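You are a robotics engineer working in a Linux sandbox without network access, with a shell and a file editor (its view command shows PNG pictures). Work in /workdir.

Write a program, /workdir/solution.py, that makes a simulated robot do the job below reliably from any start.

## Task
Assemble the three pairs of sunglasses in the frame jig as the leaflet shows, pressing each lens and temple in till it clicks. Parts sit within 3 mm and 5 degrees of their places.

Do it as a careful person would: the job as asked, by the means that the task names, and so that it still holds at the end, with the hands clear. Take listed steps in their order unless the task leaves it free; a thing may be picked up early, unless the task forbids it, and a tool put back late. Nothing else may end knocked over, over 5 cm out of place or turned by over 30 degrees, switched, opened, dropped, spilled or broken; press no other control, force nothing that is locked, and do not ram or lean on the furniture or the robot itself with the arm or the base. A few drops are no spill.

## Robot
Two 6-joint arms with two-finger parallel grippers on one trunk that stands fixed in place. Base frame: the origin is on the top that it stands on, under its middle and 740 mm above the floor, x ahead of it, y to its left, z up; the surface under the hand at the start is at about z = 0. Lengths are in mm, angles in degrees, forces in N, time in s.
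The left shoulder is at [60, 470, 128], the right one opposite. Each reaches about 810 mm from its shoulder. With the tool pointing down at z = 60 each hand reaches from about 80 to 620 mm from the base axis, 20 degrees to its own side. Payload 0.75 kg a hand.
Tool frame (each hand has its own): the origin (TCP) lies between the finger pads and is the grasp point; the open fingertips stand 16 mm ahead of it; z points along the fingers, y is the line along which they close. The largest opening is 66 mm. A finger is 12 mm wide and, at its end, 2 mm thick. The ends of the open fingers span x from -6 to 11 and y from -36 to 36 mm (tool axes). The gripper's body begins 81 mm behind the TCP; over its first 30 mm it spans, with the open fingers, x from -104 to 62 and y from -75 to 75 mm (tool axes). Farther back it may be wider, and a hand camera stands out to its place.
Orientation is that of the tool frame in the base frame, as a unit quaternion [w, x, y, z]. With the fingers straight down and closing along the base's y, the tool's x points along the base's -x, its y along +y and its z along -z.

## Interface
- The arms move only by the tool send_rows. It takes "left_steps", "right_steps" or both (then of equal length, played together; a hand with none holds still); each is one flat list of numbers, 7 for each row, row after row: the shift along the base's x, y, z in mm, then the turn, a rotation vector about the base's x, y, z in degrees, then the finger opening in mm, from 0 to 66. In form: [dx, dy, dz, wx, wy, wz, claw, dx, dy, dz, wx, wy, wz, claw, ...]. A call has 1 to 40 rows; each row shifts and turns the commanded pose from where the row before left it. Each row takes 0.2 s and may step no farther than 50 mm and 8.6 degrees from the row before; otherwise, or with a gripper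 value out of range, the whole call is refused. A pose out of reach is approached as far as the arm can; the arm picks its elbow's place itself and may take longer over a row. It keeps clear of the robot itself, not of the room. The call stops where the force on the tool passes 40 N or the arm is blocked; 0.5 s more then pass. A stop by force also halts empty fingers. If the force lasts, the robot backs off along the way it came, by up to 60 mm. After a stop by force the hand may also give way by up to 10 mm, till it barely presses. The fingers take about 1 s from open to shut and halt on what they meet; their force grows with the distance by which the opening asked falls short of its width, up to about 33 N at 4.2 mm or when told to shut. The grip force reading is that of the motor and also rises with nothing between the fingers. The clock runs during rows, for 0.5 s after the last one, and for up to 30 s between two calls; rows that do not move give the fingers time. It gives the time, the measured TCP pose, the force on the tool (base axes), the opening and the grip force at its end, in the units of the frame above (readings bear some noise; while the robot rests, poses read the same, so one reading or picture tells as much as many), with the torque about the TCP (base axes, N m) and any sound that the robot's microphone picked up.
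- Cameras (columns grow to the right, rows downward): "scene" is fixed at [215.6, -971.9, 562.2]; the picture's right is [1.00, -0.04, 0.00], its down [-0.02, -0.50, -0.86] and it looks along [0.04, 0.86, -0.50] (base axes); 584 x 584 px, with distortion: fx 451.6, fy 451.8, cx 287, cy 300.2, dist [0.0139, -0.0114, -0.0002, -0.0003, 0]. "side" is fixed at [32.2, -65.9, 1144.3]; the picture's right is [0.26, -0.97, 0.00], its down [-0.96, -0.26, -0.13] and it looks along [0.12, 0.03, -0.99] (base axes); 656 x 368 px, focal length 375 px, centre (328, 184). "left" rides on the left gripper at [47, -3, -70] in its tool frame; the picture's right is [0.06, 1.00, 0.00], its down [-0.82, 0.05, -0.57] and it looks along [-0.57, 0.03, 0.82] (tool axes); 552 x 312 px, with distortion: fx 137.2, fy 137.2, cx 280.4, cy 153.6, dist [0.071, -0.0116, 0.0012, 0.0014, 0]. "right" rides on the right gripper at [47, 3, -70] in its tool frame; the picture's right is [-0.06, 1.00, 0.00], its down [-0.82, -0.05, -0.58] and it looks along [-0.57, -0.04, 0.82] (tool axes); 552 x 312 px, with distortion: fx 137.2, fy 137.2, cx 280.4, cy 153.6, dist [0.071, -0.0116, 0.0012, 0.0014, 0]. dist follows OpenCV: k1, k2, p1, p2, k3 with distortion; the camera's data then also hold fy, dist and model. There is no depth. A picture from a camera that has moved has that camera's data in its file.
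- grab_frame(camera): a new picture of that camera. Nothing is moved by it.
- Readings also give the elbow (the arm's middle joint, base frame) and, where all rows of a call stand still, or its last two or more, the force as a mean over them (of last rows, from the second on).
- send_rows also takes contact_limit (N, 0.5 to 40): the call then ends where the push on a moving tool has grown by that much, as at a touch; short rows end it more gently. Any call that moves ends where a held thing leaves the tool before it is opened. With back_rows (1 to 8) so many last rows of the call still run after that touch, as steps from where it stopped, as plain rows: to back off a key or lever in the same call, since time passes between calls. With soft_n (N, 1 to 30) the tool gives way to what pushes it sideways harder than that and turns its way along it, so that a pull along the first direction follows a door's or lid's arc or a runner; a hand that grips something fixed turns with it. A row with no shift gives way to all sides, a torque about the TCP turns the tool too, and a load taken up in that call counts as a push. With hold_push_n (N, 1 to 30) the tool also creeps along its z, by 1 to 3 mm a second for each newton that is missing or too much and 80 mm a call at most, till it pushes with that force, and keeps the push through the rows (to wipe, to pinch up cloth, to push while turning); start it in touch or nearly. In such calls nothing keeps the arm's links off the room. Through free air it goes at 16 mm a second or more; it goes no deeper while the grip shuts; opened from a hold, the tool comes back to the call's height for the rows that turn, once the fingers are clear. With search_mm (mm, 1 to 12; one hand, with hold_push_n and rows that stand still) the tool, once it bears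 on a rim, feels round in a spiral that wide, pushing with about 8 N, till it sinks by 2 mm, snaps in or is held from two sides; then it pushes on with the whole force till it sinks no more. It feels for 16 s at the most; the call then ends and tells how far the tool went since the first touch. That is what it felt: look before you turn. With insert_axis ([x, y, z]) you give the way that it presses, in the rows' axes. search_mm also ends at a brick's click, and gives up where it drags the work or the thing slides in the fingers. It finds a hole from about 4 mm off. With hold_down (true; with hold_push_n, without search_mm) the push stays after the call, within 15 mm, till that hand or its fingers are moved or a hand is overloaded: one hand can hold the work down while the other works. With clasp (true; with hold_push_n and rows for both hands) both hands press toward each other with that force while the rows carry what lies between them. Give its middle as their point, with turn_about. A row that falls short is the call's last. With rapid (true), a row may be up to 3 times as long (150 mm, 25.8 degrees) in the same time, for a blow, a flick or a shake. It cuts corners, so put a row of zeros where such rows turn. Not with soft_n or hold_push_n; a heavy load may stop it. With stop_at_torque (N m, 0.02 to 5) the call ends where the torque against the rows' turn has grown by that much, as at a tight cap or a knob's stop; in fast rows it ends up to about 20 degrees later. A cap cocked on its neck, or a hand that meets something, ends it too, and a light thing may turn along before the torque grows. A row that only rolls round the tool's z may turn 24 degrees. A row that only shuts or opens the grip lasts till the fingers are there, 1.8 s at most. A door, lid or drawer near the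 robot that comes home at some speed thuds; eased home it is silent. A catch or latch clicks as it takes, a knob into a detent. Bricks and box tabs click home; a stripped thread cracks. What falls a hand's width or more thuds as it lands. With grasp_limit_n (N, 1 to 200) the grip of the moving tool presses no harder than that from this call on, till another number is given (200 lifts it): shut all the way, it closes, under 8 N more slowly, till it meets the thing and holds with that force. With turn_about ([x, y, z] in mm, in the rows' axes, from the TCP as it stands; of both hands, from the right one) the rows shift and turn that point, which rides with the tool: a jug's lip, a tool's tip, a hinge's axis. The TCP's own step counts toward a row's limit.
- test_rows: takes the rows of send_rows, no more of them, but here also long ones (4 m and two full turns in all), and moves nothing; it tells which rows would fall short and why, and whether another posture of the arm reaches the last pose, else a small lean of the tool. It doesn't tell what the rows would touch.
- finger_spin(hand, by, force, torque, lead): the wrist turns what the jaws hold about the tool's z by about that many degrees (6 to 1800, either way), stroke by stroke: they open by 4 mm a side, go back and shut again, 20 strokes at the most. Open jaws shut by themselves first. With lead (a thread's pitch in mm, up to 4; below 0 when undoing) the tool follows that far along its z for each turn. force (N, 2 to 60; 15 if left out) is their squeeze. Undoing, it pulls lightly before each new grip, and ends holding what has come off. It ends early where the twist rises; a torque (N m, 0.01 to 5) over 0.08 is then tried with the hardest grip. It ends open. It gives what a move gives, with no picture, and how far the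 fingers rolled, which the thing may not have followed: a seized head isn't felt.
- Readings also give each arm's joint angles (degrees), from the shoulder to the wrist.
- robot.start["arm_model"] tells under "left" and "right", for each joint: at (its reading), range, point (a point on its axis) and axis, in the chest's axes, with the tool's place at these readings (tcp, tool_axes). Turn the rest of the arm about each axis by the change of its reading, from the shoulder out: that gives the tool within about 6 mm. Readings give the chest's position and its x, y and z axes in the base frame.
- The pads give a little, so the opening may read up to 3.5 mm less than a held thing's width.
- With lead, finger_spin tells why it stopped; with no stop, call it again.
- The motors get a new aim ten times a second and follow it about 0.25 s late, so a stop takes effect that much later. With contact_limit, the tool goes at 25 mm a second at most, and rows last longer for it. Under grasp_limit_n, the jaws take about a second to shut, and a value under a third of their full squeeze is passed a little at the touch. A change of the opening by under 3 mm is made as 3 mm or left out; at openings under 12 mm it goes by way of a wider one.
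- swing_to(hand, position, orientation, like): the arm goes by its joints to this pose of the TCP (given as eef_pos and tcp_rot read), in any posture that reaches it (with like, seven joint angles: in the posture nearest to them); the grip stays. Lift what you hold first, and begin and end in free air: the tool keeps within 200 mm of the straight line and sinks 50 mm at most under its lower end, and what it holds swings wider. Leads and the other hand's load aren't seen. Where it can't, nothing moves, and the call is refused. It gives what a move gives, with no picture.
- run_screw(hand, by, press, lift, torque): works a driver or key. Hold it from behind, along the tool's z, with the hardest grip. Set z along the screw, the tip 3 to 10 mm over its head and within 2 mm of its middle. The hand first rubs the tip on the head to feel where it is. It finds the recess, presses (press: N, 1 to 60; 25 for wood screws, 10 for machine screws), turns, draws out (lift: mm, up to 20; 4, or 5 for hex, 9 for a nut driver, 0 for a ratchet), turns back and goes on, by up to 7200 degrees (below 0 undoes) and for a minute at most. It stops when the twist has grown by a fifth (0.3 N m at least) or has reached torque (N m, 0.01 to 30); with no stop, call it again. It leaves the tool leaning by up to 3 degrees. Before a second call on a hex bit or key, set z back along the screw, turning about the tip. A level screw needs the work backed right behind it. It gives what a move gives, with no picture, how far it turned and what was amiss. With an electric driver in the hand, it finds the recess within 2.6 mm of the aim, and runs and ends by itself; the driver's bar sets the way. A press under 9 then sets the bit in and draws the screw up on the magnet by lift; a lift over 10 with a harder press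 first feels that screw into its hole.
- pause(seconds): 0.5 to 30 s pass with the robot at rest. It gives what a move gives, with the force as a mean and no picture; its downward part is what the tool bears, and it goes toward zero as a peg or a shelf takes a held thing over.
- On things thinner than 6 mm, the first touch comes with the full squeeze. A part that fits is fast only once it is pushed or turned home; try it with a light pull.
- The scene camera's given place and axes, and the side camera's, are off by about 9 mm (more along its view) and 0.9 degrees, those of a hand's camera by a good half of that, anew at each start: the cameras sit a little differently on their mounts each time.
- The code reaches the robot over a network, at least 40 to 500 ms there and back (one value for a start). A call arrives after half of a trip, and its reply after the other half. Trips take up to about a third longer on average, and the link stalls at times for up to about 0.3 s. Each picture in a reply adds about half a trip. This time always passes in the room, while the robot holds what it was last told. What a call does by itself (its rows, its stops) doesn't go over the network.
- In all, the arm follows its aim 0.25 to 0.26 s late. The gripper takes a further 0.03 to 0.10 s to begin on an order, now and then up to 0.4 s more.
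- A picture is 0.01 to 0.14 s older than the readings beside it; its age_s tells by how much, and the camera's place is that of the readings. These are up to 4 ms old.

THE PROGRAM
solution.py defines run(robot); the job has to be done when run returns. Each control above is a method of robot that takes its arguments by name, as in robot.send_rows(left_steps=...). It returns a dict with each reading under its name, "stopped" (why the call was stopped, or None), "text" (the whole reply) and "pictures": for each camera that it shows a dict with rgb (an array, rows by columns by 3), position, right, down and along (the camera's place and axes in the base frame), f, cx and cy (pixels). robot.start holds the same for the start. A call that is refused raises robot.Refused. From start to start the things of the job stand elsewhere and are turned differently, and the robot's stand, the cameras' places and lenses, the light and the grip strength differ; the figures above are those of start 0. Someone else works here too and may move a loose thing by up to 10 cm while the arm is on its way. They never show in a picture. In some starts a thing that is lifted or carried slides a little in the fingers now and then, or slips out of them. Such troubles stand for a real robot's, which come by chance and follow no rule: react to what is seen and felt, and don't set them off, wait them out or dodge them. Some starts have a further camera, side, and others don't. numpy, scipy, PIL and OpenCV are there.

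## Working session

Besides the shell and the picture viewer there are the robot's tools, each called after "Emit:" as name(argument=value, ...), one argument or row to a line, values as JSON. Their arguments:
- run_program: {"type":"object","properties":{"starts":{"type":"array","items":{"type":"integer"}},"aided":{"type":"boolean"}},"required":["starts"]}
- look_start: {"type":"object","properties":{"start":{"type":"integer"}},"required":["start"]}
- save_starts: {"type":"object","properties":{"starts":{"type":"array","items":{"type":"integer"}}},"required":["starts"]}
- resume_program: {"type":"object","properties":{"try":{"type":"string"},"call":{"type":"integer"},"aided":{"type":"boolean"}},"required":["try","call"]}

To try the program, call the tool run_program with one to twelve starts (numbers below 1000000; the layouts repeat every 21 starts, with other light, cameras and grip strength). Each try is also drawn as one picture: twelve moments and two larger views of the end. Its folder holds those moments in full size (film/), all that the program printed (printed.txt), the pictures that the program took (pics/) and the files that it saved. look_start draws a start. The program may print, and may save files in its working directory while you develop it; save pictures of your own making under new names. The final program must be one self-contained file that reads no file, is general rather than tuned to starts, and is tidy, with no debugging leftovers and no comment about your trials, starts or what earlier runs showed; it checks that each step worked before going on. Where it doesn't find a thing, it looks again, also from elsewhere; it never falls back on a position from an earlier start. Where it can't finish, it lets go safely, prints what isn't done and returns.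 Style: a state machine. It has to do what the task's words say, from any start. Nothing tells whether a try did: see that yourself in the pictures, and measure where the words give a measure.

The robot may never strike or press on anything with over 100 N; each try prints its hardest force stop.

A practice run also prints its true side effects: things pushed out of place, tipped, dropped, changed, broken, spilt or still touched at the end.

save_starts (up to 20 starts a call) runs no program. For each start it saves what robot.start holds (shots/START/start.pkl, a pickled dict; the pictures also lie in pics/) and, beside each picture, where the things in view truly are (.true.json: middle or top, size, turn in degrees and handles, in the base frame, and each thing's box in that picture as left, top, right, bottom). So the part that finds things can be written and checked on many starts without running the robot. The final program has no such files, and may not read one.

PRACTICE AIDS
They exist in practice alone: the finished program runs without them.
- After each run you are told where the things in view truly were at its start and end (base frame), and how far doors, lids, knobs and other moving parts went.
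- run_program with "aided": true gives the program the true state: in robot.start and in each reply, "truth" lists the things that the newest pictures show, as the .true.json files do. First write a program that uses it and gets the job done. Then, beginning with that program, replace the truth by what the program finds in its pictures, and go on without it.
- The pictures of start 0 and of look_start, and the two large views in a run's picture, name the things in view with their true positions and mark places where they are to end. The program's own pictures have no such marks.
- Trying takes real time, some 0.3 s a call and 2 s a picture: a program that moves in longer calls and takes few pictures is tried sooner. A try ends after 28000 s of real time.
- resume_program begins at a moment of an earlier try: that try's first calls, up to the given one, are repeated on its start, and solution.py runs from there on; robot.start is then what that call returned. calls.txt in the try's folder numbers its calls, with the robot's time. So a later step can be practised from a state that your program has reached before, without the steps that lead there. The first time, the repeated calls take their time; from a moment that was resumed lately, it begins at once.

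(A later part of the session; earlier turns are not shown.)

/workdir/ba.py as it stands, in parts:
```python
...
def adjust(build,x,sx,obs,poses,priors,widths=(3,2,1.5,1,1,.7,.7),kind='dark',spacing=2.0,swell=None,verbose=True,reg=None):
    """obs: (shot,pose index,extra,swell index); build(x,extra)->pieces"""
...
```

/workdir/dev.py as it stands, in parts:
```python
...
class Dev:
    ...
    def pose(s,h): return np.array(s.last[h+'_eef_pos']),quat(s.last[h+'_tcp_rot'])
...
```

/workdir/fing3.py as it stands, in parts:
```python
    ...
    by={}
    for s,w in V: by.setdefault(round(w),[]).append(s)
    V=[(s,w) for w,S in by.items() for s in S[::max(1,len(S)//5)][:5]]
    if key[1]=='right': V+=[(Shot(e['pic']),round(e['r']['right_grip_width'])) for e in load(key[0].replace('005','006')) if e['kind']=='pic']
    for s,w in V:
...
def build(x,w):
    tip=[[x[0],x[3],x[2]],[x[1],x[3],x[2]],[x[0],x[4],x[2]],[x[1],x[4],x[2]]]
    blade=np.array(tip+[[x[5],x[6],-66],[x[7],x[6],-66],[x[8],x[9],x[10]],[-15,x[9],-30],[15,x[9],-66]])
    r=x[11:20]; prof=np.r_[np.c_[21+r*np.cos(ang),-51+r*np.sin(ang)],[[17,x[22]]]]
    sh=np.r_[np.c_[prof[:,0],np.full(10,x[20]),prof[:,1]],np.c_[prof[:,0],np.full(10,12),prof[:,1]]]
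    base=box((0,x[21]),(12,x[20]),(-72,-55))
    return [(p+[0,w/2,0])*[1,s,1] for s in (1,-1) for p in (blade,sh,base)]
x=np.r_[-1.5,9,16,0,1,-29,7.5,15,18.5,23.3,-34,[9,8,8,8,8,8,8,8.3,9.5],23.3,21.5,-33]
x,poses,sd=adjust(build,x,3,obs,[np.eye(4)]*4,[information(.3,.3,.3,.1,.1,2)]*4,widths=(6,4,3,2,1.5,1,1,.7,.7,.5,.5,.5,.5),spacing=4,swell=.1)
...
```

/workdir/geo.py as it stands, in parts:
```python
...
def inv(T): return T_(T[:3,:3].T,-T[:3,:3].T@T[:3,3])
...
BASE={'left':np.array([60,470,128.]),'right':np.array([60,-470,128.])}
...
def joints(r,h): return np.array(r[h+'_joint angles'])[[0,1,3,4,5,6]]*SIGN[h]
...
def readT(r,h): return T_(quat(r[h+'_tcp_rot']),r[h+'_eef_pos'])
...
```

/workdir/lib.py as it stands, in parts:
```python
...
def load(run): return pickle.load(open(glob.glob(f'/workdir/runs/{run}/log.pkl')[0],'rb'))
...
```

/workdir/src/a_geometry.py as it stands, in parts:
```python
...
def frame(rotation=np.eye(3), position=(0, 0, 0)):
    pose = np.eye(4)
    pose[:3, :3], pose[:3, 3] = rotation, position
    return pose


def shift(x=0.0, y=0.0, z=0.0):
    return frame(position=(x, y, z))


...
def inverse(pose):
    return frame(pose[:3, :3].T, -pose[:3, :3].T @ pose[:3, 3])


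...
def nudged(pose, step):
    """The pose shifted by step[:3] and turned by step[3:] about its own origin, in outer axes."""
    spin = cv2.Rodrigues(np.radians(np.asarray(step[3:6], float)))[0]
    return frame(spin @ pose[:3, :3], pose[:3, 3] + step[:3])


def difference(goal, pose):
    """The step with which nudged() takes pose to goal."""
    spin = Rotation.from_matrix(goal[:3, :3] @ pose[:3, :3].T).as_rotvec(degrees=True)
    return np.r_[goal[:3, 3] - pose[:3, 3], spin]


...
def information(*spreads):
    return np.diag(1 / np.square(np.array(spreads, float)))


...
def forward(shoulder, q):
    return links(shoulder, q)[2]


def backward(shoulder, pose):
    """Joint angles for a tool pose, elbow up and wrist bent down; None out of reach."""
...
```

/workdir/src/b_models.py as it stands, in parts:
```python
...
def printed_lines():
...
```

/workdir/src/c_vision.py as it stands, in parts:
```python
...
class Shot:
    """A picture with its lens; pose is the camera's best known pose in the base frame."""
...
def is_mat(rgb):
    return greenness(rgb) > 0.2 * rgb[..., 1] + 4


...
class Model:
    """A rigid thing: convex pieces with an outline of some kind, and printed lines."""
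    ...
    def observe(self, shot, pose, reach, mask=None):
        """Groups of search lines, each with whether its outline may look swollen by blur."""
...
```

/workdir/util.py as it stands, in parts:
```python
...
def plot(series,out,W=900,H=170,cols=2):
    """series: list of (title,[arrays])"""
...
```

View /workdir/v/b.png

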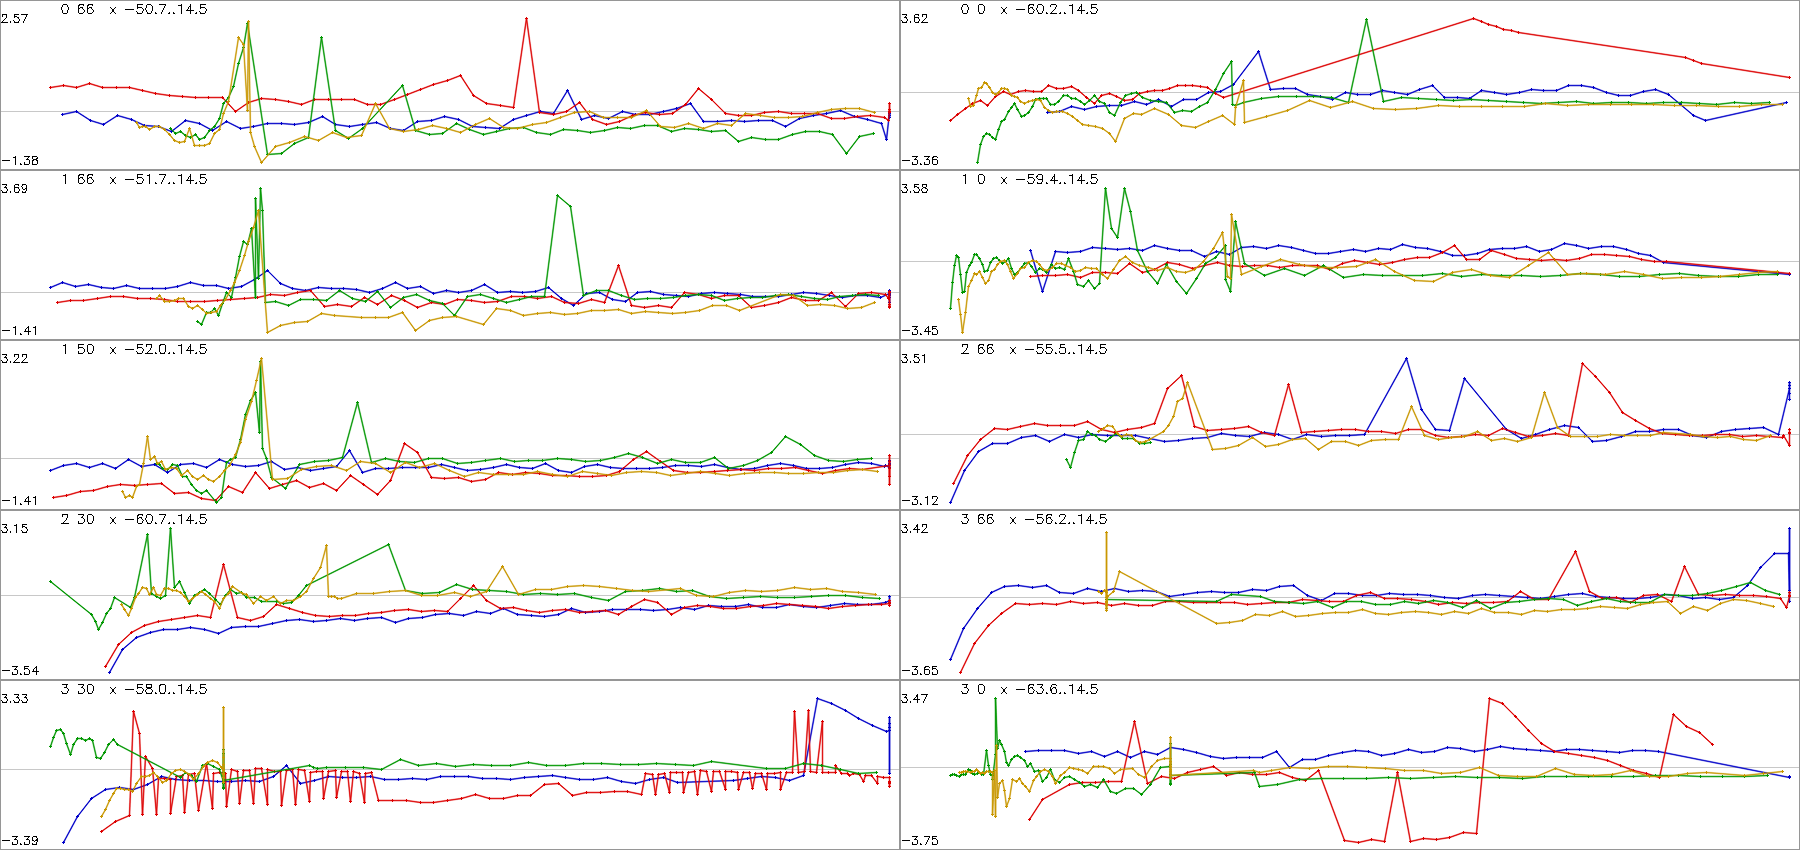

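```bash
cd /workdir; sed -i "s/by.setdefault(round(w),\[\]).append(s)/by.setdefault(round(w),[]).append((s,w))/; s/V=\[(s,w) for w,S in by.items() for s in/V=[s for w,S in by.items() for s in/; s/round(e\['r'\]\['right_grip_width'\])/e['r']['right_grip_width']/" fing3.py
cat >> fing3.py <<'E'
for s,k,w,_ in obs:
    def b2(y,e): 
        p=build(x,w); return [q+[0,y[0] if i<3 else -y[1],0] for i,q in enumerate(p)]
    y,_,_=adjust(b2,[0,0],1,[(s,0,0,0)],[poses[k]],[np.eye(6)*1e6],(2,1,1,.7),spacing=4,verbose=False,swell=.3)
    print(k,w,y,end=' | ')
E
python fing3.py
```

```text
6 score 0.966 mad 0.906 swell [ 0.   -0.04  0.13 -0.11]
4 score 0.965 mad 0.605 swell [ 0.03 -0.07  0.11 -0.13]
3 score 0.959 mad 0.523 swell [ 0.01 -0.08  0.09 -0.11]
2 score 0.948 mad 0.44 swell [ 0.01 -0.14  0.04 -0.07]
1.5 score 0.935 mad 0.408 swell [-0.11 -0.25 -0.06 -0.13]
1 score 0.907 mad 0.377 swell [-0.23 -0.29 -0.08 -0.14]
1 score 0.877 mad 0.361 swell [-0.25 -0.3  -0.08 -0.16]
0.7 score 0.838 mad 0.335 swell [-0.31 -0.34 -0.12 -0.19]
0.7 score 0.838 mad 0.329 swell [-0.3  -0.33 -0.11 -0.18]
0.5 score 0.777 mad 0.292 swell [-0.31 -0.34 -0.1  -0.18]
0.5 score 0.78 mad 0.291 swell [-0.32 -0.34 -0.11 -0.17]
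0.5 score 0.78 mad 0.289 swell [-0.31 -0.33 -0.09 -0.16]
0.5 score 0.779 mad 0.289 swell [-0.32 -0.35 -0.11 -0.18]
[  0.05  10.08  14.64  -0.61   0.66 -27.76   6.92  37.4   20.29  21.82 -34.81   9.     8.77   8.67   8.55   8.52   8.56   8.76   9.15   9.66  23.48  22.52 -33.49]
[0.08 0.08 0.08 0.03 0.07 0.06 0.01 0.04 0.05 0.04 0.05 3.   0.03 0.03 0.04 0.04 0.04 0.03 0.03 0.03 0.01 0.04 0.05]
[[-1.23 -0.43 -0.15 -0.12  0.04  1.14]
 [-0.53  1.04  0.99  0.18  0.08  0.46]
 [ 0.46  0.63 -0.03  0.    0.05 -0.86]
 [-0.71  0.13  0.49  0.31  0.06  0.09]]
0 66.0 [-0.06 -0.24] | 0 66.0 [-0.12 -0.24] | 0 66.0 [-0.13 -0.18] | 0 66.0 [-0.08 -0.21] | 0 66.0 [-0.13 -0.25] | 0 0.0 [-0.06 -0.03] | 0 0.0 [-0.09 -0.02] | 0 0.0 [-0.11 -0.02] | 0 0.0 [-0.07 -0.  ] | 0 0.0 [-0.04 -0.01] | 0 30.0 [0.4  0.11] | 0 30.0 [0.41 0.18] | 0 30.0 [0.44 0.09] | 0 30.0 [0.41 0.1 ] | 0 30.0 [0.4  0.08] | 1 66.0 [-0.14 -0.07] | 1 66.0 [-0.11 -0.07] | 1 66.0 [-0.11 -0.15] | 1 66.0 [-0.14 -0.11] | 1 66.0 [-0.18 -0.08] | 1 0.0 [-0.05 -0.04] | 1 0.0 [-0.04 -0.05] | 1 0.0 [-0.04 -0.05] | 1 0.0 [-0.06 -0.05] | 1 0.0 [-0.09 -0.05] | 1 30.0 [0.2  0.31] | 1 30.0 [0.18 0.32] | 1 30.0 [0.17 0.35] | 1 30.0 [0.23 0.28] | 1 30.0 [0.19 0.33] | 1 66.0 [-0.13 -0.08] | 1 50.2 [-0.07  0.04] | 1 36.0 [0.15 0.26] | 1 20.1 [0.35 0.39] | 1 9.9 [0.7  0.62] | 1 0.0 [-0.07 -0.08] | 2 66.1 [-0.08 -0.21] | 2 66.1 [-0.1  -0.18] | 2 66.1 [-0.09 -0.17] | 2 66.1 [-0.05 -0.15] | 2 66.1 [-0.12 -0.17] | 2 0.0 [-0.02 -0.02] | 2 0.0 [-0.02 -0.03] | 2 0.0 [-0.04 -0.03] | 2 0.0 [-0.01 -0.03] | 2 0.0 [ 0.01 -0.02] | 2 30.0 [0.17 0.19] | 2 30.0 [0.22 0.17] | 2 30.0 [0.31 0.18] | 2 30.0 [0.08 0.21] | 2 30.0 [0.1  0.17] | 3 66.1 [-0.21 -0.06] | 3 66.1 [-0.21 -0.1 ] | 3 66.1 [-0.18 -0.09] | 3 66.1 [-0.22 -0.09] | 3 66.1 [-0.21 -0.1 ] | 3 0.0 [-0.06 -0.1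 ] | 3 0.0 [-0.05 -0.05] | 3 0.0 [-0.05 -0.05] | 3 0.0 [-0.06 -0.05] | 3 0.0 [-0.05 -0.06] | 3 30.0 [0.19 0.47] | 3 30.0 [0.17 0.49] | 3 30.0 [0.19 0.47] | 3 30.0 [0.17 0.47] | 3 30.0 [0.19 0.47] | 3 66.1 [-0.18 -0.08] | 3 50.1 [-0.05  0.19] | 3 36.1 [0.06 0.2 ] | 3 19.9 [0.37 0.63] | 3 10.1 [0.58 0.52] | 3 0.0 [-0.07 -0.07] | 
```

```bash
cd /workdir; python - <<'E'
s=open('fing3.py').read()
s=s.replace("    tip=[[x[0]","    if w<1: w=x[23]\n    tip=[[x[0]").replace("21.5,-33]","21.5,-33,-2]").replace("-29,7.5,15,","-29,8,25,")
s=s[:s.index("for s,k,w,_ in obs:\n    def b2")]
open('fing3.py','w').write(s)
E
python fing3.py
```

```text
6 score 0.956 mad 0.871 swell [-0.   -0.04  0.1  -0.09]
4 score 0.971 mad 0.449 swell [ 0.02 -0.04  0.08 -0.11]
3 score 0.968 mad 0.33 swell [-0.02 -0.06  0.06 -0.11]
2 score 0.957 mad 0.259 swell [-0.06 -0.07  0.03 -0.06]
1.5 score 0.949 mad 0.235 swell [-0.08 -0.09  0.   -0.04]
1 score 0.933 mad 0.222 swell [-0.15 -0.14 -0.02 -0.07]
1 score 0.933 mad 0.222 swell [-0.15 -0.14 -0.03 -0.08]
0.7 score 0.912 mad 0.207 swell [-0.23 -0.22 -0.1  -0.15]
0.7 score 0.913 mad 0.21 swell [-0.24 -0.22 -0.1  -0.15]
0.5 score 0.882 mad 0.194 swell [-0.35 -0.34 -0.21 -0.26]
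0.5 score 0.884 mad 0.197 swell [-0.35 -0.33 -0.2  -0.26]
0.5 score 0.883 mad 0.198 swell [-0.34 -0.33 -0.2  -0.25]
0.5 score 0.884 mad 0.196 swell [-0.35 -0.33 -0.2  -0.26]
[ -1.04   8.98  16.66  -0.13   1.82 -30.82   8.29  13.62  19.08  23.92 -33.89   8.44   7.19   6.52   6.24   6.24   6.53   7.19   8.18   9.62  26.51  19.98 -33.38  -2.13]
[0.07 0.07 0.08 0.04 0.06 0.07 0.02 1.04 0.04 0.04 0.05 0.05 0.03 0.03 0.03 0.03 0.03 0.03 0.03 0.03 0.03 0.03 0.05 0.02]
[[-1.13 -0.11 -0.59  0.12  0.13  1.35]
 [-0.36  0.98  0.43  0.11 -0.01  0.44]
 [ 0.57  0.68 -0.29  0.04 -0.07 -0.82]
 [-0.59 -0.06  0.24  0.1  -0.1  -0.07]]
```

View /workdir/v/b.png

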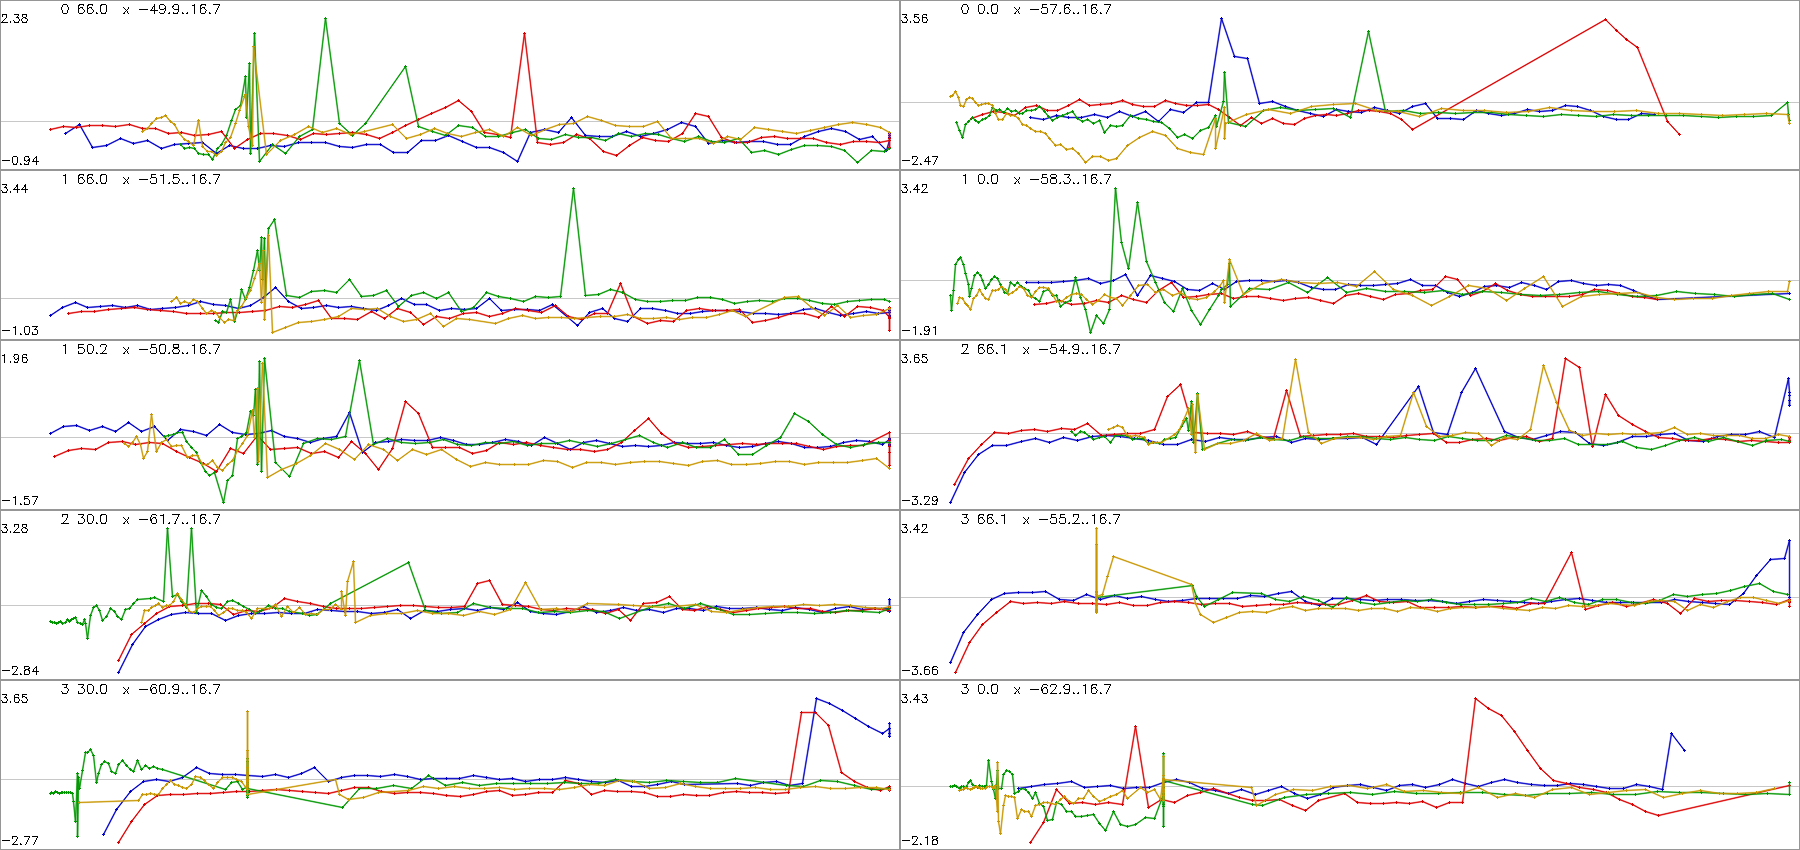

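```bash
cd /workdir; cat > t4.py <<'E'
from lib import *
from geo import BASE,readT,joints
D=pickle.load(open('views.pkl','rb')); cal=pickle.load(open('cal.pkl','rb')); fx,poses=pickle.load(open('fingx.pkl','rb'))
JIG=Model([JIG_PLATE],'pale',printed_lines(),6.0)
G=[]
for k,(run,h) in enumerate(cal):
    S=[d for d in D if d['run']==run and d['e']['cam']==h]; X0=cal[run,h][3]
    V=[]
    for d in S:
        s=Shot(d['e']['pic']); q=backward(BASE[h],s.pose@inverse(X0)); qr=joints(d['e']['r'],h)
        if qr[4]<8 or q is None or not 0.75<d['c']<2: continue
        s.pose=shift(0,0,12)@d['T']
        dark=cv2.morphologyEx(((s.rgb.max(2)<70)&~is_mat(s.rgb)).astype(np.uint8),cv2.MORPH_OPEN,np.ones((3,3))); s.free&=1-cv2.dilate(dark,np.ones((5,5)))
        f=fit(lambda T,r:JIG.observe(s,T,r),np.eye(4),information(15,15,15,5,5,5),(3,2,1,.7,.7))
        if f.score>0.7: V.append((q,inverse(s.pose)@f.pose,np.linalg.cholesky(np.linalg.inv(np.linalg.inv(f.certainty*4)+np.diag([.1,.1,.1,.02,.02,.02])**2)).T))
    G.append((h,inverse(poses[k])@cal[run,h][0],V,X0))
pickle.dump(G,open('G.pkl','wb'))
E
python t4.py; cat > t5.py <<'E'
from lib import *
from geo import BASE
G=pickle.load(open('G.pkl','rb'))
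for sx,common in ((1e-3,0),(.1,0),(1,0),(1e-3,1),(.1,1)):
    def res(z,raw=False):
        o=[]; g=z[:3]
        for k,(h,X,V,X0) in enumerate(G):
            x=z[4+15*k:19+15*k]; xj=z[4+15*(k//2*2):] if common else x
            J=shift(355+xj[0],20+xj[1])@rz(xj[2])
            Xk=shift(g[0],0,g[1])@ry(g[2])@nudged(X,x[9:15]*sx*[1,1,1,.3,.3,.3])
            for q,M,L in V:
                cam=forward(BASE[h],q+x[3:9])@Xk
                M2=M.copy(); M2[:3,3]*=1+z[3]/100
                o.append(difference(inverse(J)@cam,inverse(M2)) if raw else L@difference(inverse(J)@cam@M2,np.eye(4)))
        return np.array(o) if raw else np.r_[np.ravel(o),z*np.r_[[.1]*4,np.tile([.1]*9+[1]*6,4)]]
    z=least_squares(res,np.zeros(64),loss='soft_l1',max_nfev=12).x
    print(sx,common,'chi',np.sqrt(np.mean(res(z)**2)).round(3),np.median(abs(res(z,True)),0),z[:4]); print(z[4:].reshape(4,15)*np.r_[[1]*9,sx*np.array([1,1,1,.3,.3,.3])])
for h,X,V,X0 in G: print(difference(X,X0))
E
time python t5.py
```

```text
0.001 0 chi 3.844 [0.61 0.55 0.52 0.13 0.15 0.04] [-0.5  -0.14  0.    0.36]
[[ 0.98 -1.67  0.17  0.69 -0.09 -0.18 -1.82  0.76 -0.1  -0.   -0.   -0.    0.   -0.    0.  ]
 [ 2.03  3.28  0.46  0.17  0.32 -0.48  0.68 -0.79  0.65  0.    0.    0.    0.   -0.   -0.  ]
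 [-0.22  0.24  0.2   0.31 -0.07  0.25  0.04  0.64 -0.74  0.    0.   -0.   -0.    0.   -0.  ]
 [ 2.04  3.17  0.54  0.86  0.22 -0.3  -0.86 -1.14  1.36 -0.   -0.    0.    0.   -0.    0.  ]]
0.1 0 chi 3.653 [0.57 0.49 0.52 0.13 0.15 0.04] [-0.51 -0.15  0.01  0.33]
[[ 0.99 -1.67  0.14  0.68 -0.08 -0.18 -1.8   0.79 -0.08 -0.15 -0.01 -0.04  0.05  0.    0.  ]
 [ 1.84  2.94  0.47  0.16  0.26 -0.38  0.67 -0.83  0.63  0.01  0.05  0.01  0.   -0.01 -0.  ]
 [-0.35  0.44  0.18  0.33 -0.07  0.25  0.05  0.63 -0.7   0.15  0.09 -0.02 -0.02  0.03 -0.01]
 [ 1.92  2.91  0.56  0.87  0.19 -0.26 -0.84 -1.16  1.36 -0.02 -0.05  0.05  0.04 -0.03  0.  ]]
1 0 chi 3.72 [0.46 0.57 0.53 0.15 0.14 0.04] [-0.23  0.32 -0.05 -0.15]
[[ 0.18 -0.44  0.14  0.69 -0.07 -0.11 -1.76  0.89 -0.06 -0.47  0.23 -0.11  0.13  0.06 -0.02]
 [ 0.29  0.36  0.51  0.14  0.07 -0.04  0.64 -0.87  0.51  0.08 -0.08  0.07 -0.01 -0.02  0.05]
 [-0.18  0.18  0.09  0.38  0.11  0.    0.08  0.73 -0.51  0.18  0.18  0.19 -0.02  0.07 -0.06]
 [ 0.42  0.41  0.63  0.87  0.06 -0.01 -0.84 -1.13  1.18 -0.02 -0.29  0.17  0.04 -0.11  0.13]]
0.001 1 chi 3.973 [0.51 0.55 0.5  0.16 0.15 0.05] [-0.39  0.41 -0.03 -0.06]
[[ 1.77  0.24  0.37  0.88 -0.08 -0.14 -1.79  0.85 -0.12 -0.    0.   -0.    0.    0.   -0.  ]
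 [-0.    0.    0.    0.02  0.04 -0.03  0.65 -0.92  0.59  0.    0.    0.    0.   -0.    0.  ]
 [ 1.34  1.72  0.5   0.56 -0.01  0.22  0.04  0.65 -0.78  0.    0.   -0.   -0.    0.   -0.  ]
 [ 0.   -0.   -0.    0.84  0.16 -0.17 -0.86 -1.13  1.38 -0.   -0.    0.    0.   -0.    0.  ]]
0.1 1 chi 3.927 [0.51 0.56 0.53 0.16 0.15 0.05] [-0.39  0.41 -0.03 -0.07]
[[ 1.73  0.21  0.37  0.88 -0.08 -0.14 -1.79  0.85 -0.12 -0.03  0.01 -0.01  0.01  0.   -0.  ]
 [-0.   -0.   -0.    0.02  0.04 -0.03  0.65 -0.92  0.6   0.    0.    0.    0.   -0.    0.  ]
 [ 1.28  1.67  0.5   0.55 -0.    0.21  0.04  0.65 -0.79  0.02  0.02 -0.   -0.    0.01 -0.  ]
 [ 0.    0.    0.    0.85  0.15 -0.16 -0.86 -1.14  1.38 -0.   -0.01  0.01  0.01 -0.01  0.  ]]
[ 4.95 -4.62  7.67 -0.21  0.09 -0.28]
[ 1.06 -1.86  7.03 -0.62  0.13  0.16]
[ 1.48  1.35  2.93 -0.24 -0.31 -0.26]
[ 1.76  3.46  2.33 -0.44 -0.25 -1.15]
real	0m49.471s
user	0m49.322s
sys	0m0.052s
```

```bash
cd /workdir
cat > t6.py <<'E'
from lib import *
from geo import BASE,readT,joints
def jac(h,q):
    T=forward(BASE[h],q); return np.array([difference(forward(BASE[h],q+1e-3*e),T)/1e-3 for e in np.eye(6)]).T
for run in ('006_start5','006_start20','005_start5','005_start20'):
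  for h in (('right',) if '006' in run else ('left','right')):
    L=[e for e in load(run) if e['kind']=='move' and e['h']==h and not e['r']['stopped']]
    E=[];Tq=[];Q=[]
    for e in L:
        r=e['r']; q=backward(BASE[h],readT(r,h)); c=backward(BASE[h],frame(e['cmd'][1],e['cmd'][0]))
        if c is None or q is None or abs(c-q).max()>4: continue
        J=jac(h,q); tau=np.degrees(J[:3].T@np.array(r[h+'_force'])/1000)+J[3:].T@np.array(r[h+'_ft_torque'])
        E.append(c-q);Tq.append(tau);Q.append(q)
    E,Tq,Q=map(np.array,(E,Tq,Q))
    print(run,h,len(E))
    out=[]
    for j in range(6):
        p=np.polyfit(E[:,j],Tq[:,j],1); out.append([p[0],p[1],np.std(np.polyval(p,E[:,j])-Tq[:,j]),np.percentile(E[:,j],10),np.percentile(E[:,j],90)])
    np.set_printoptions(precision=3); print(np.array(out).T)
    if run=='006_start5': ser=[(f'q{j+1}',[Q[:,j],(Q+E)[:,j]]) for j in range(6)]+[(f'e{j+1}',[E[:,j]]) for j in range(6)]
plot([(t,[y[3:] for y in ys]) for t,ys in ser],'v/a.png')
E
python t6.py
```

```text
006_start5 right 173
[[-0.786  0.325 -4.749  0.111  3.536 -0.061]
 [-0.156  0.283 -3.728 -0.033 -1.41  -0.011]
 [ 0.23   0.984  1.088  0.105  0.898  0.023]
 [-0.366 -1.082 -1.397  0.269  0.05  -0.484]
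 [-0.032  0.634 -0.253  0.51   0.738  0.06 ]]
006_start20 right 173
[[-0.759  0.154 -4.348  0.027  2.503 -0.028]
 [-0.174  0.269 -4.518 -0.012 -1.348 -0.002]
 [ 0.254  0.874  1.267  0.122  0.972  0.025]
 [-0.363 -1.073 -1.577  0.124  0.248 -0.479]
 [ 0.062  0.653 -0.619  0.478  0.877  0.144]]
005_start5 left 2
[[ -0.4     0.441  -2.604  -0.316   4.78   -0.022]
 [ -0.132   0.303  -7.485   0.229 -12.963   0.001]
 [  0.      0.      0.      0.      0.      0.   ]
 [ -0.209  -0.527  -3.763  -0.142   2.399  -0.438]
 [  0.159   0.831  -2.04    0.46    3.065  -0.169]]
005_start5 right 2
[[  2.791   2.459  -5.487   0.732   9.322 -89.676]
 [  0.34    1.587   0.173   0.015  -1.627   5.727]
 [  0.      0.      0.      0.      0.      0.   ]
 [ -0.145  -0.652  -0.299  -0.144   0.042   0.064]
 [ -0.071  -0.302   0.402   0.102   0.23    0.064]]
005_start20 left 3
[[-0.548  0.632 -3.643 -0.633 -1.536 -0.02 ]
 [-0.201  0.826  0.988 -0.23   0.144  0.029]
 [ 0.144  0.386  1.779  0.013  1.383  0.01 ]
 [-0.205 -0.997 -0.465 -0.78  -0.664 -0.066]
 [ 0.042  0.025  0.56  -0.12   0.252  0.354]]
005_start20 right 2
[[ 1.361 -0.366 -0.175 -0.789  0.606  0.346]
 [-0.264 -0.24  -2.069 -0.24  -0.76  -0.051]
 [ 0.     0.     0.     0.     0.     0.   ]
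 [-0.005 -0.9    0.253 -0.24  -0.775  0.109]
 [ 0.151 -0.407  0.592 -0.011 -0.428  0.249]]
```

View /workdir/v/a.png

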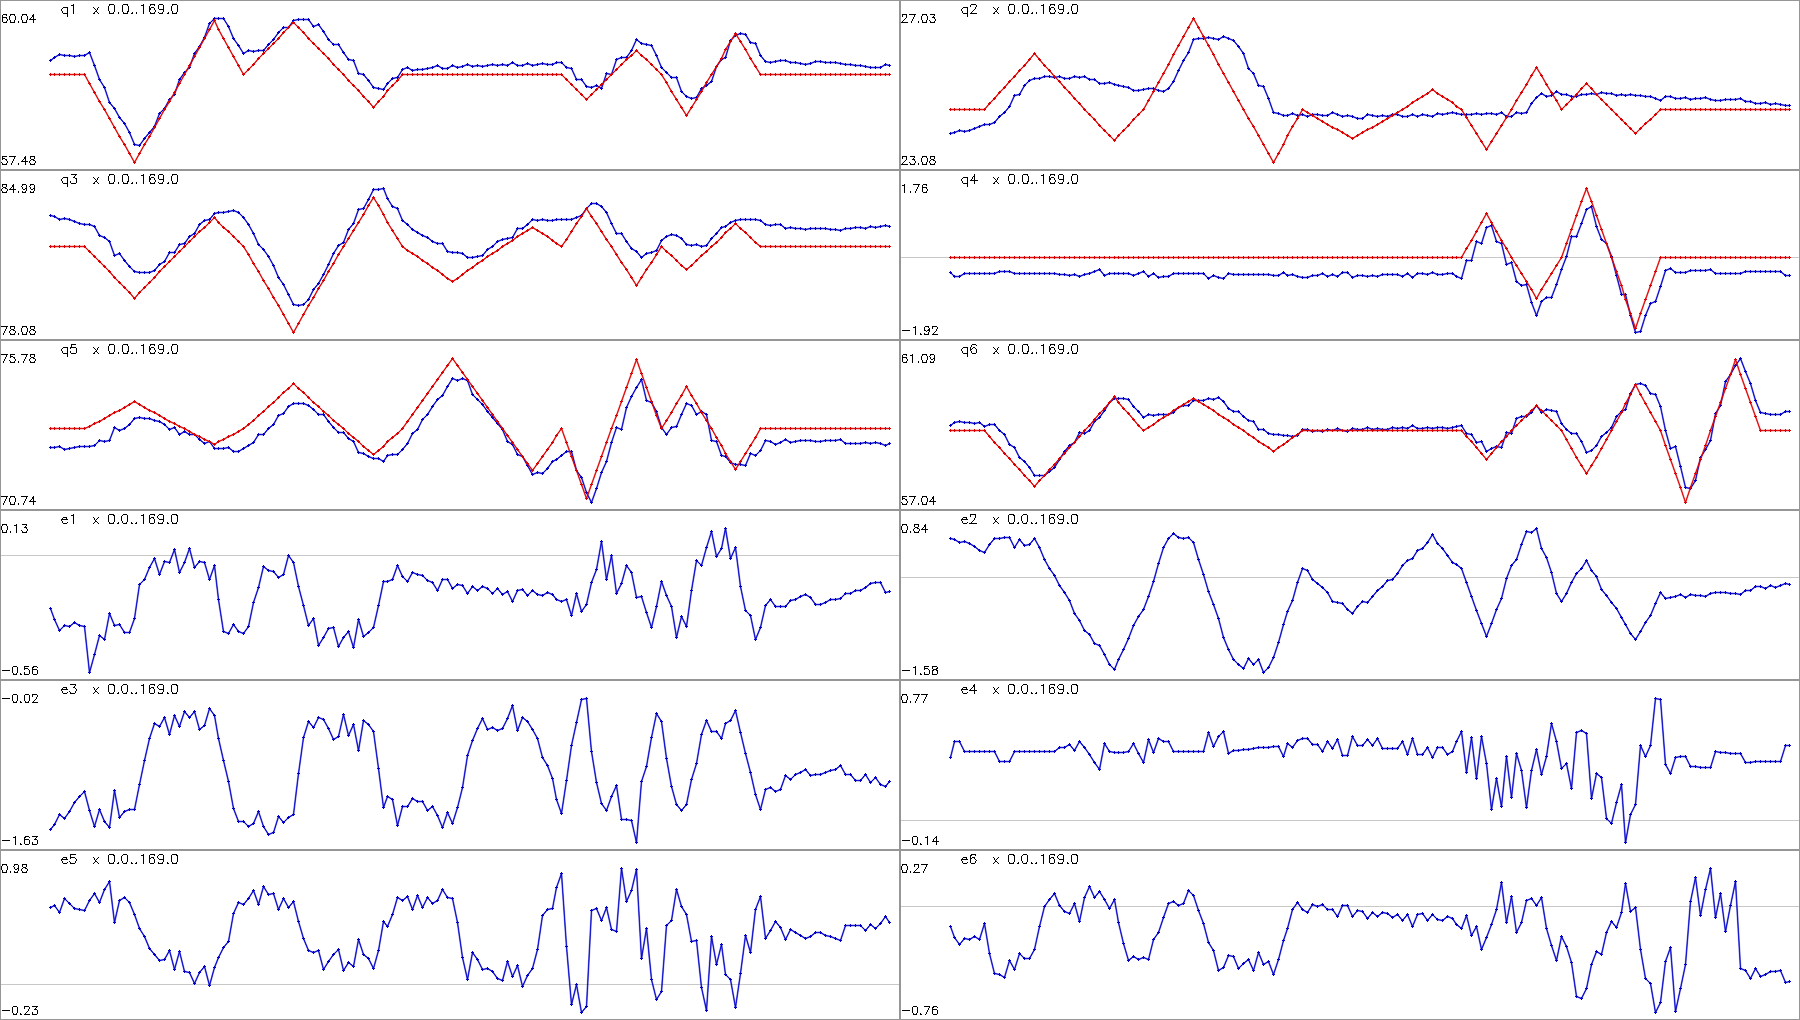

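```bash
cd /workdir; cat > t6.py <<'E'
from lib import *
from geo import BASE,readT,joints
np.set_printoptions(precision=3)
def jac(h,q):
    T=forward(BASE[h],q); return np.array([difference(forward(BASE[h],q+1e-3*e),T)/1e-3 for e in np.eye(6)]).T
for run in ('006_start5','006_start20'):
    h='right'; A=load(run); print(A[0]['r']['right_eef_pos'],A[0]['r']['right_tcp_rot'],A[0]['r']['right_force'],A[0]['r']['left_eef_pos'],A[0]['r']['left_tcp_rot'])
    L=[e for e in A if e['kind']=='move' and e['h']==h and not e['r']['stopped']][3:]
    E=[];W=[]
    for e in L:
        r=e['r']; q=backward(BASE[h],readT(r,h)); c=backward(BASE[h],frame(e['cmd'][1],e['cmd'][0]))
        E.append(c-q);W.append(np.r_[r[h+'_force'],r[h+'_ft_torque']])
    E,W=map(np.array,(E,W)); J=jac(h,q); J[:3]*=57.3/1000
    M,*_=np.linalg.lstsq(np.c_[E,np.ones(len(E))],W,rcond=None); print('F/E\n',M.T,'res',(W-np.c_[E,np.ones(len(E))]@M).std(0),W.std(0))
    print('tau/E\n',J.T@M.T); print('pinv\n',np.linalg.inv(J.T))
print(L[-1]['r']['text'])
plot([(f'w{j}',[W[:,j],(np.c_[E,np.ones(len(E))]@M)[:,j]]) for j in range(6)]+[(f'tau{j}',[(W@J)[:,j]]) for j in range(6)],'v/a.png')
E
python t6.py
```

```text
[320.1, -269.1, 247.1] [-0.003, -0.001, 1.0, -0.004] [-0.5, -0.2, 0.7] [352.0, 42.1, 213.2] [-0.003, 0.001, 1.0, 0.007]
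F/E
 [[ 1.618 -2.493  7.995 -0.951  3.875 -0.835  4.952]
 [-1.154 -4.259 13.422 -2.072  6.573 -1.753  7.668]
 [-0.829  1.883  5.904 -0.137  1.348 -0.484  4.088]
 [ 0.077 -0.007 -0.226  0.079  0.198  0.112 -0.272]
 [ 0.003  0.001  0.15  -0.092 -0.072 -0.054  0.202]
 [ 0.052  0.003 -0.013  0.041 -0.015  0.049 -0.002]] res [1.313 2.029 0.879 0.09  0.067 0.023] [3.842 6.377 2.048 0.172 0.108 0.027]
tau/E
 [[-0.867 -0.023  0.013 -0.075  0.014 -0.038 -0.14 ]
 [ 0.327 -0.651 -3.147  0.047 -1.165  0.185 -1.955]
 [ 0.219  0.909 -5.956  0.584 -2.813  0.577 -3.48 ]
 [-0.352 -0.011  0.001 -0.095  0.043 -0.037 -0.04 ]
 [-0.033  0.996 -2.84   0.338 -1.729  0.261 -1.478]
 [-0.051 -0.003  0.01  -0.04   0.016 -0.048 -0.001]]
pinv
 [[-1.846  1.677 -2.732 -0.015  1.04  -1.85 ]
 [ 1.1    2.814 -4.584  0.015  1.778  1.082]
 [-0.    -1.049 -1.791  0.007  2.84  -0.024]
 [-0.22  -0.565  0.911  0.531 -1.209 -0.372]
 [-0.369  0.335 -0.546  0.898  0.719 -0.648]
 [ 0.004 -0.005  0.008 -0.01  -0.011 -0.993]]
[286.7, -305.3, 327.9] [-0.003, 0.0, 1.0, -0.003] [0.7, -0.2, -0.1] [395.8, 469.9, 204.6] [-0.004, 0.003, 1.0, 0.001]
F/E
 [[ 4.566 -2.72   8.366 -1.696  4.383 -1.347  7.218]
 [ 4.36  -4.373 14.421 -5.61   7.07  -3.733 12.478]
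 [ 1.987  1.817  6.587 -1.534  2.261 -0.832  6.305]
 [-0.098 -0.009 -0.423  0.193 -0.012  0.067 -0.503]
 [ 0.159  0.013  0.207 -0.265 -0.066 -0.094  0.356]
 [ 0.048  0.     0.015  0.091  0.028  0.038 -0.011]] res [1.444 2.296 0.947 0.097 0.061 0.022] [3.511 5.983 1.881 0.177 0.109 0.026]
tau/E
 [[-0.732  0.043  0.113 -0.566 -0.036 -0.313  0.082]
 [-1.03  -0.593 -3.336  0.667 -1.447  0.456 -2.958]
 [-2.174  1.007 -6.267  1.796 -3.094  1.269 -5.383]
 [-0.264  0.027 -0.03  -0.414 -0.108 -0.195  0.063]
 [-1.043  1.048 -2.843  0.832 -1.679  0.671 -2.249]
 [-0.051 -0.    -0.018 -0.087 -0.027 -0.036  0.006]]
pinv
 [[-1.847  1.668 -2.722 -0.024  1.039 -1.848]
 [ 1.094  2.815 -4.594  0.02   1.788  1.074]
 [-0.    -1.062 -1.771  0.007  2.833 -0.025]
 [-0.219 -0.566  0.912  0.527 -1.21  -0.372]
 [-0.369  0.333 -0.544  0.897  0.715 -0.652]
 [ 0.006 -0.005  0.009 -0.014 -0.011 -0.99 ]]
t: 159.4
left_eef_pos: [300.6, 400.0, 250.6]
left_tcp_rot: [0.002, -0.001, 1.0, 0.002]
left_force: [-0.4, -1.6, 0.4]
left_mean force: [0.02, 0.01, 0.0]
left_ft_torque: [0.0, 0.0, 0.0]
left_grip_width: 66.1
left_gripper_force: 0.1
left_joint angles: [16.4, -20.5, 0.0, 106.6, -0.3, 93.8, 16.5]
left_elbow: [13.0, 484.0, 430.1]
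right_eef_pos: [297.4, -72.5, 82.7]
right_tcp_rot: [0.0, 0.0, 1.0, -0.008]
right_force: [-0.4, 0.0, -0.9]
right_mean force: [-0.03, 0.26, -0.44]
right_ft_torque: [0.04, -0.05, 0.0]
right_grip_width: 0.0
right_gripper_force: 25.1
right_joint angles: [59.3, 24.9, 0.0, 83.1, -0.4, 72.8, 59.4]
right_elbow: [152.0, -315.0, 375.1]
right joints allow a turn about the tool's z of: [110.0, -230.0]
chest position: [-0.0, 0.1, 128.1]
chest axes: [[1.0, 0.0, 0.0], [0.0, 1.0, 0.0], [0.0, 0.0, 1.0]]
```

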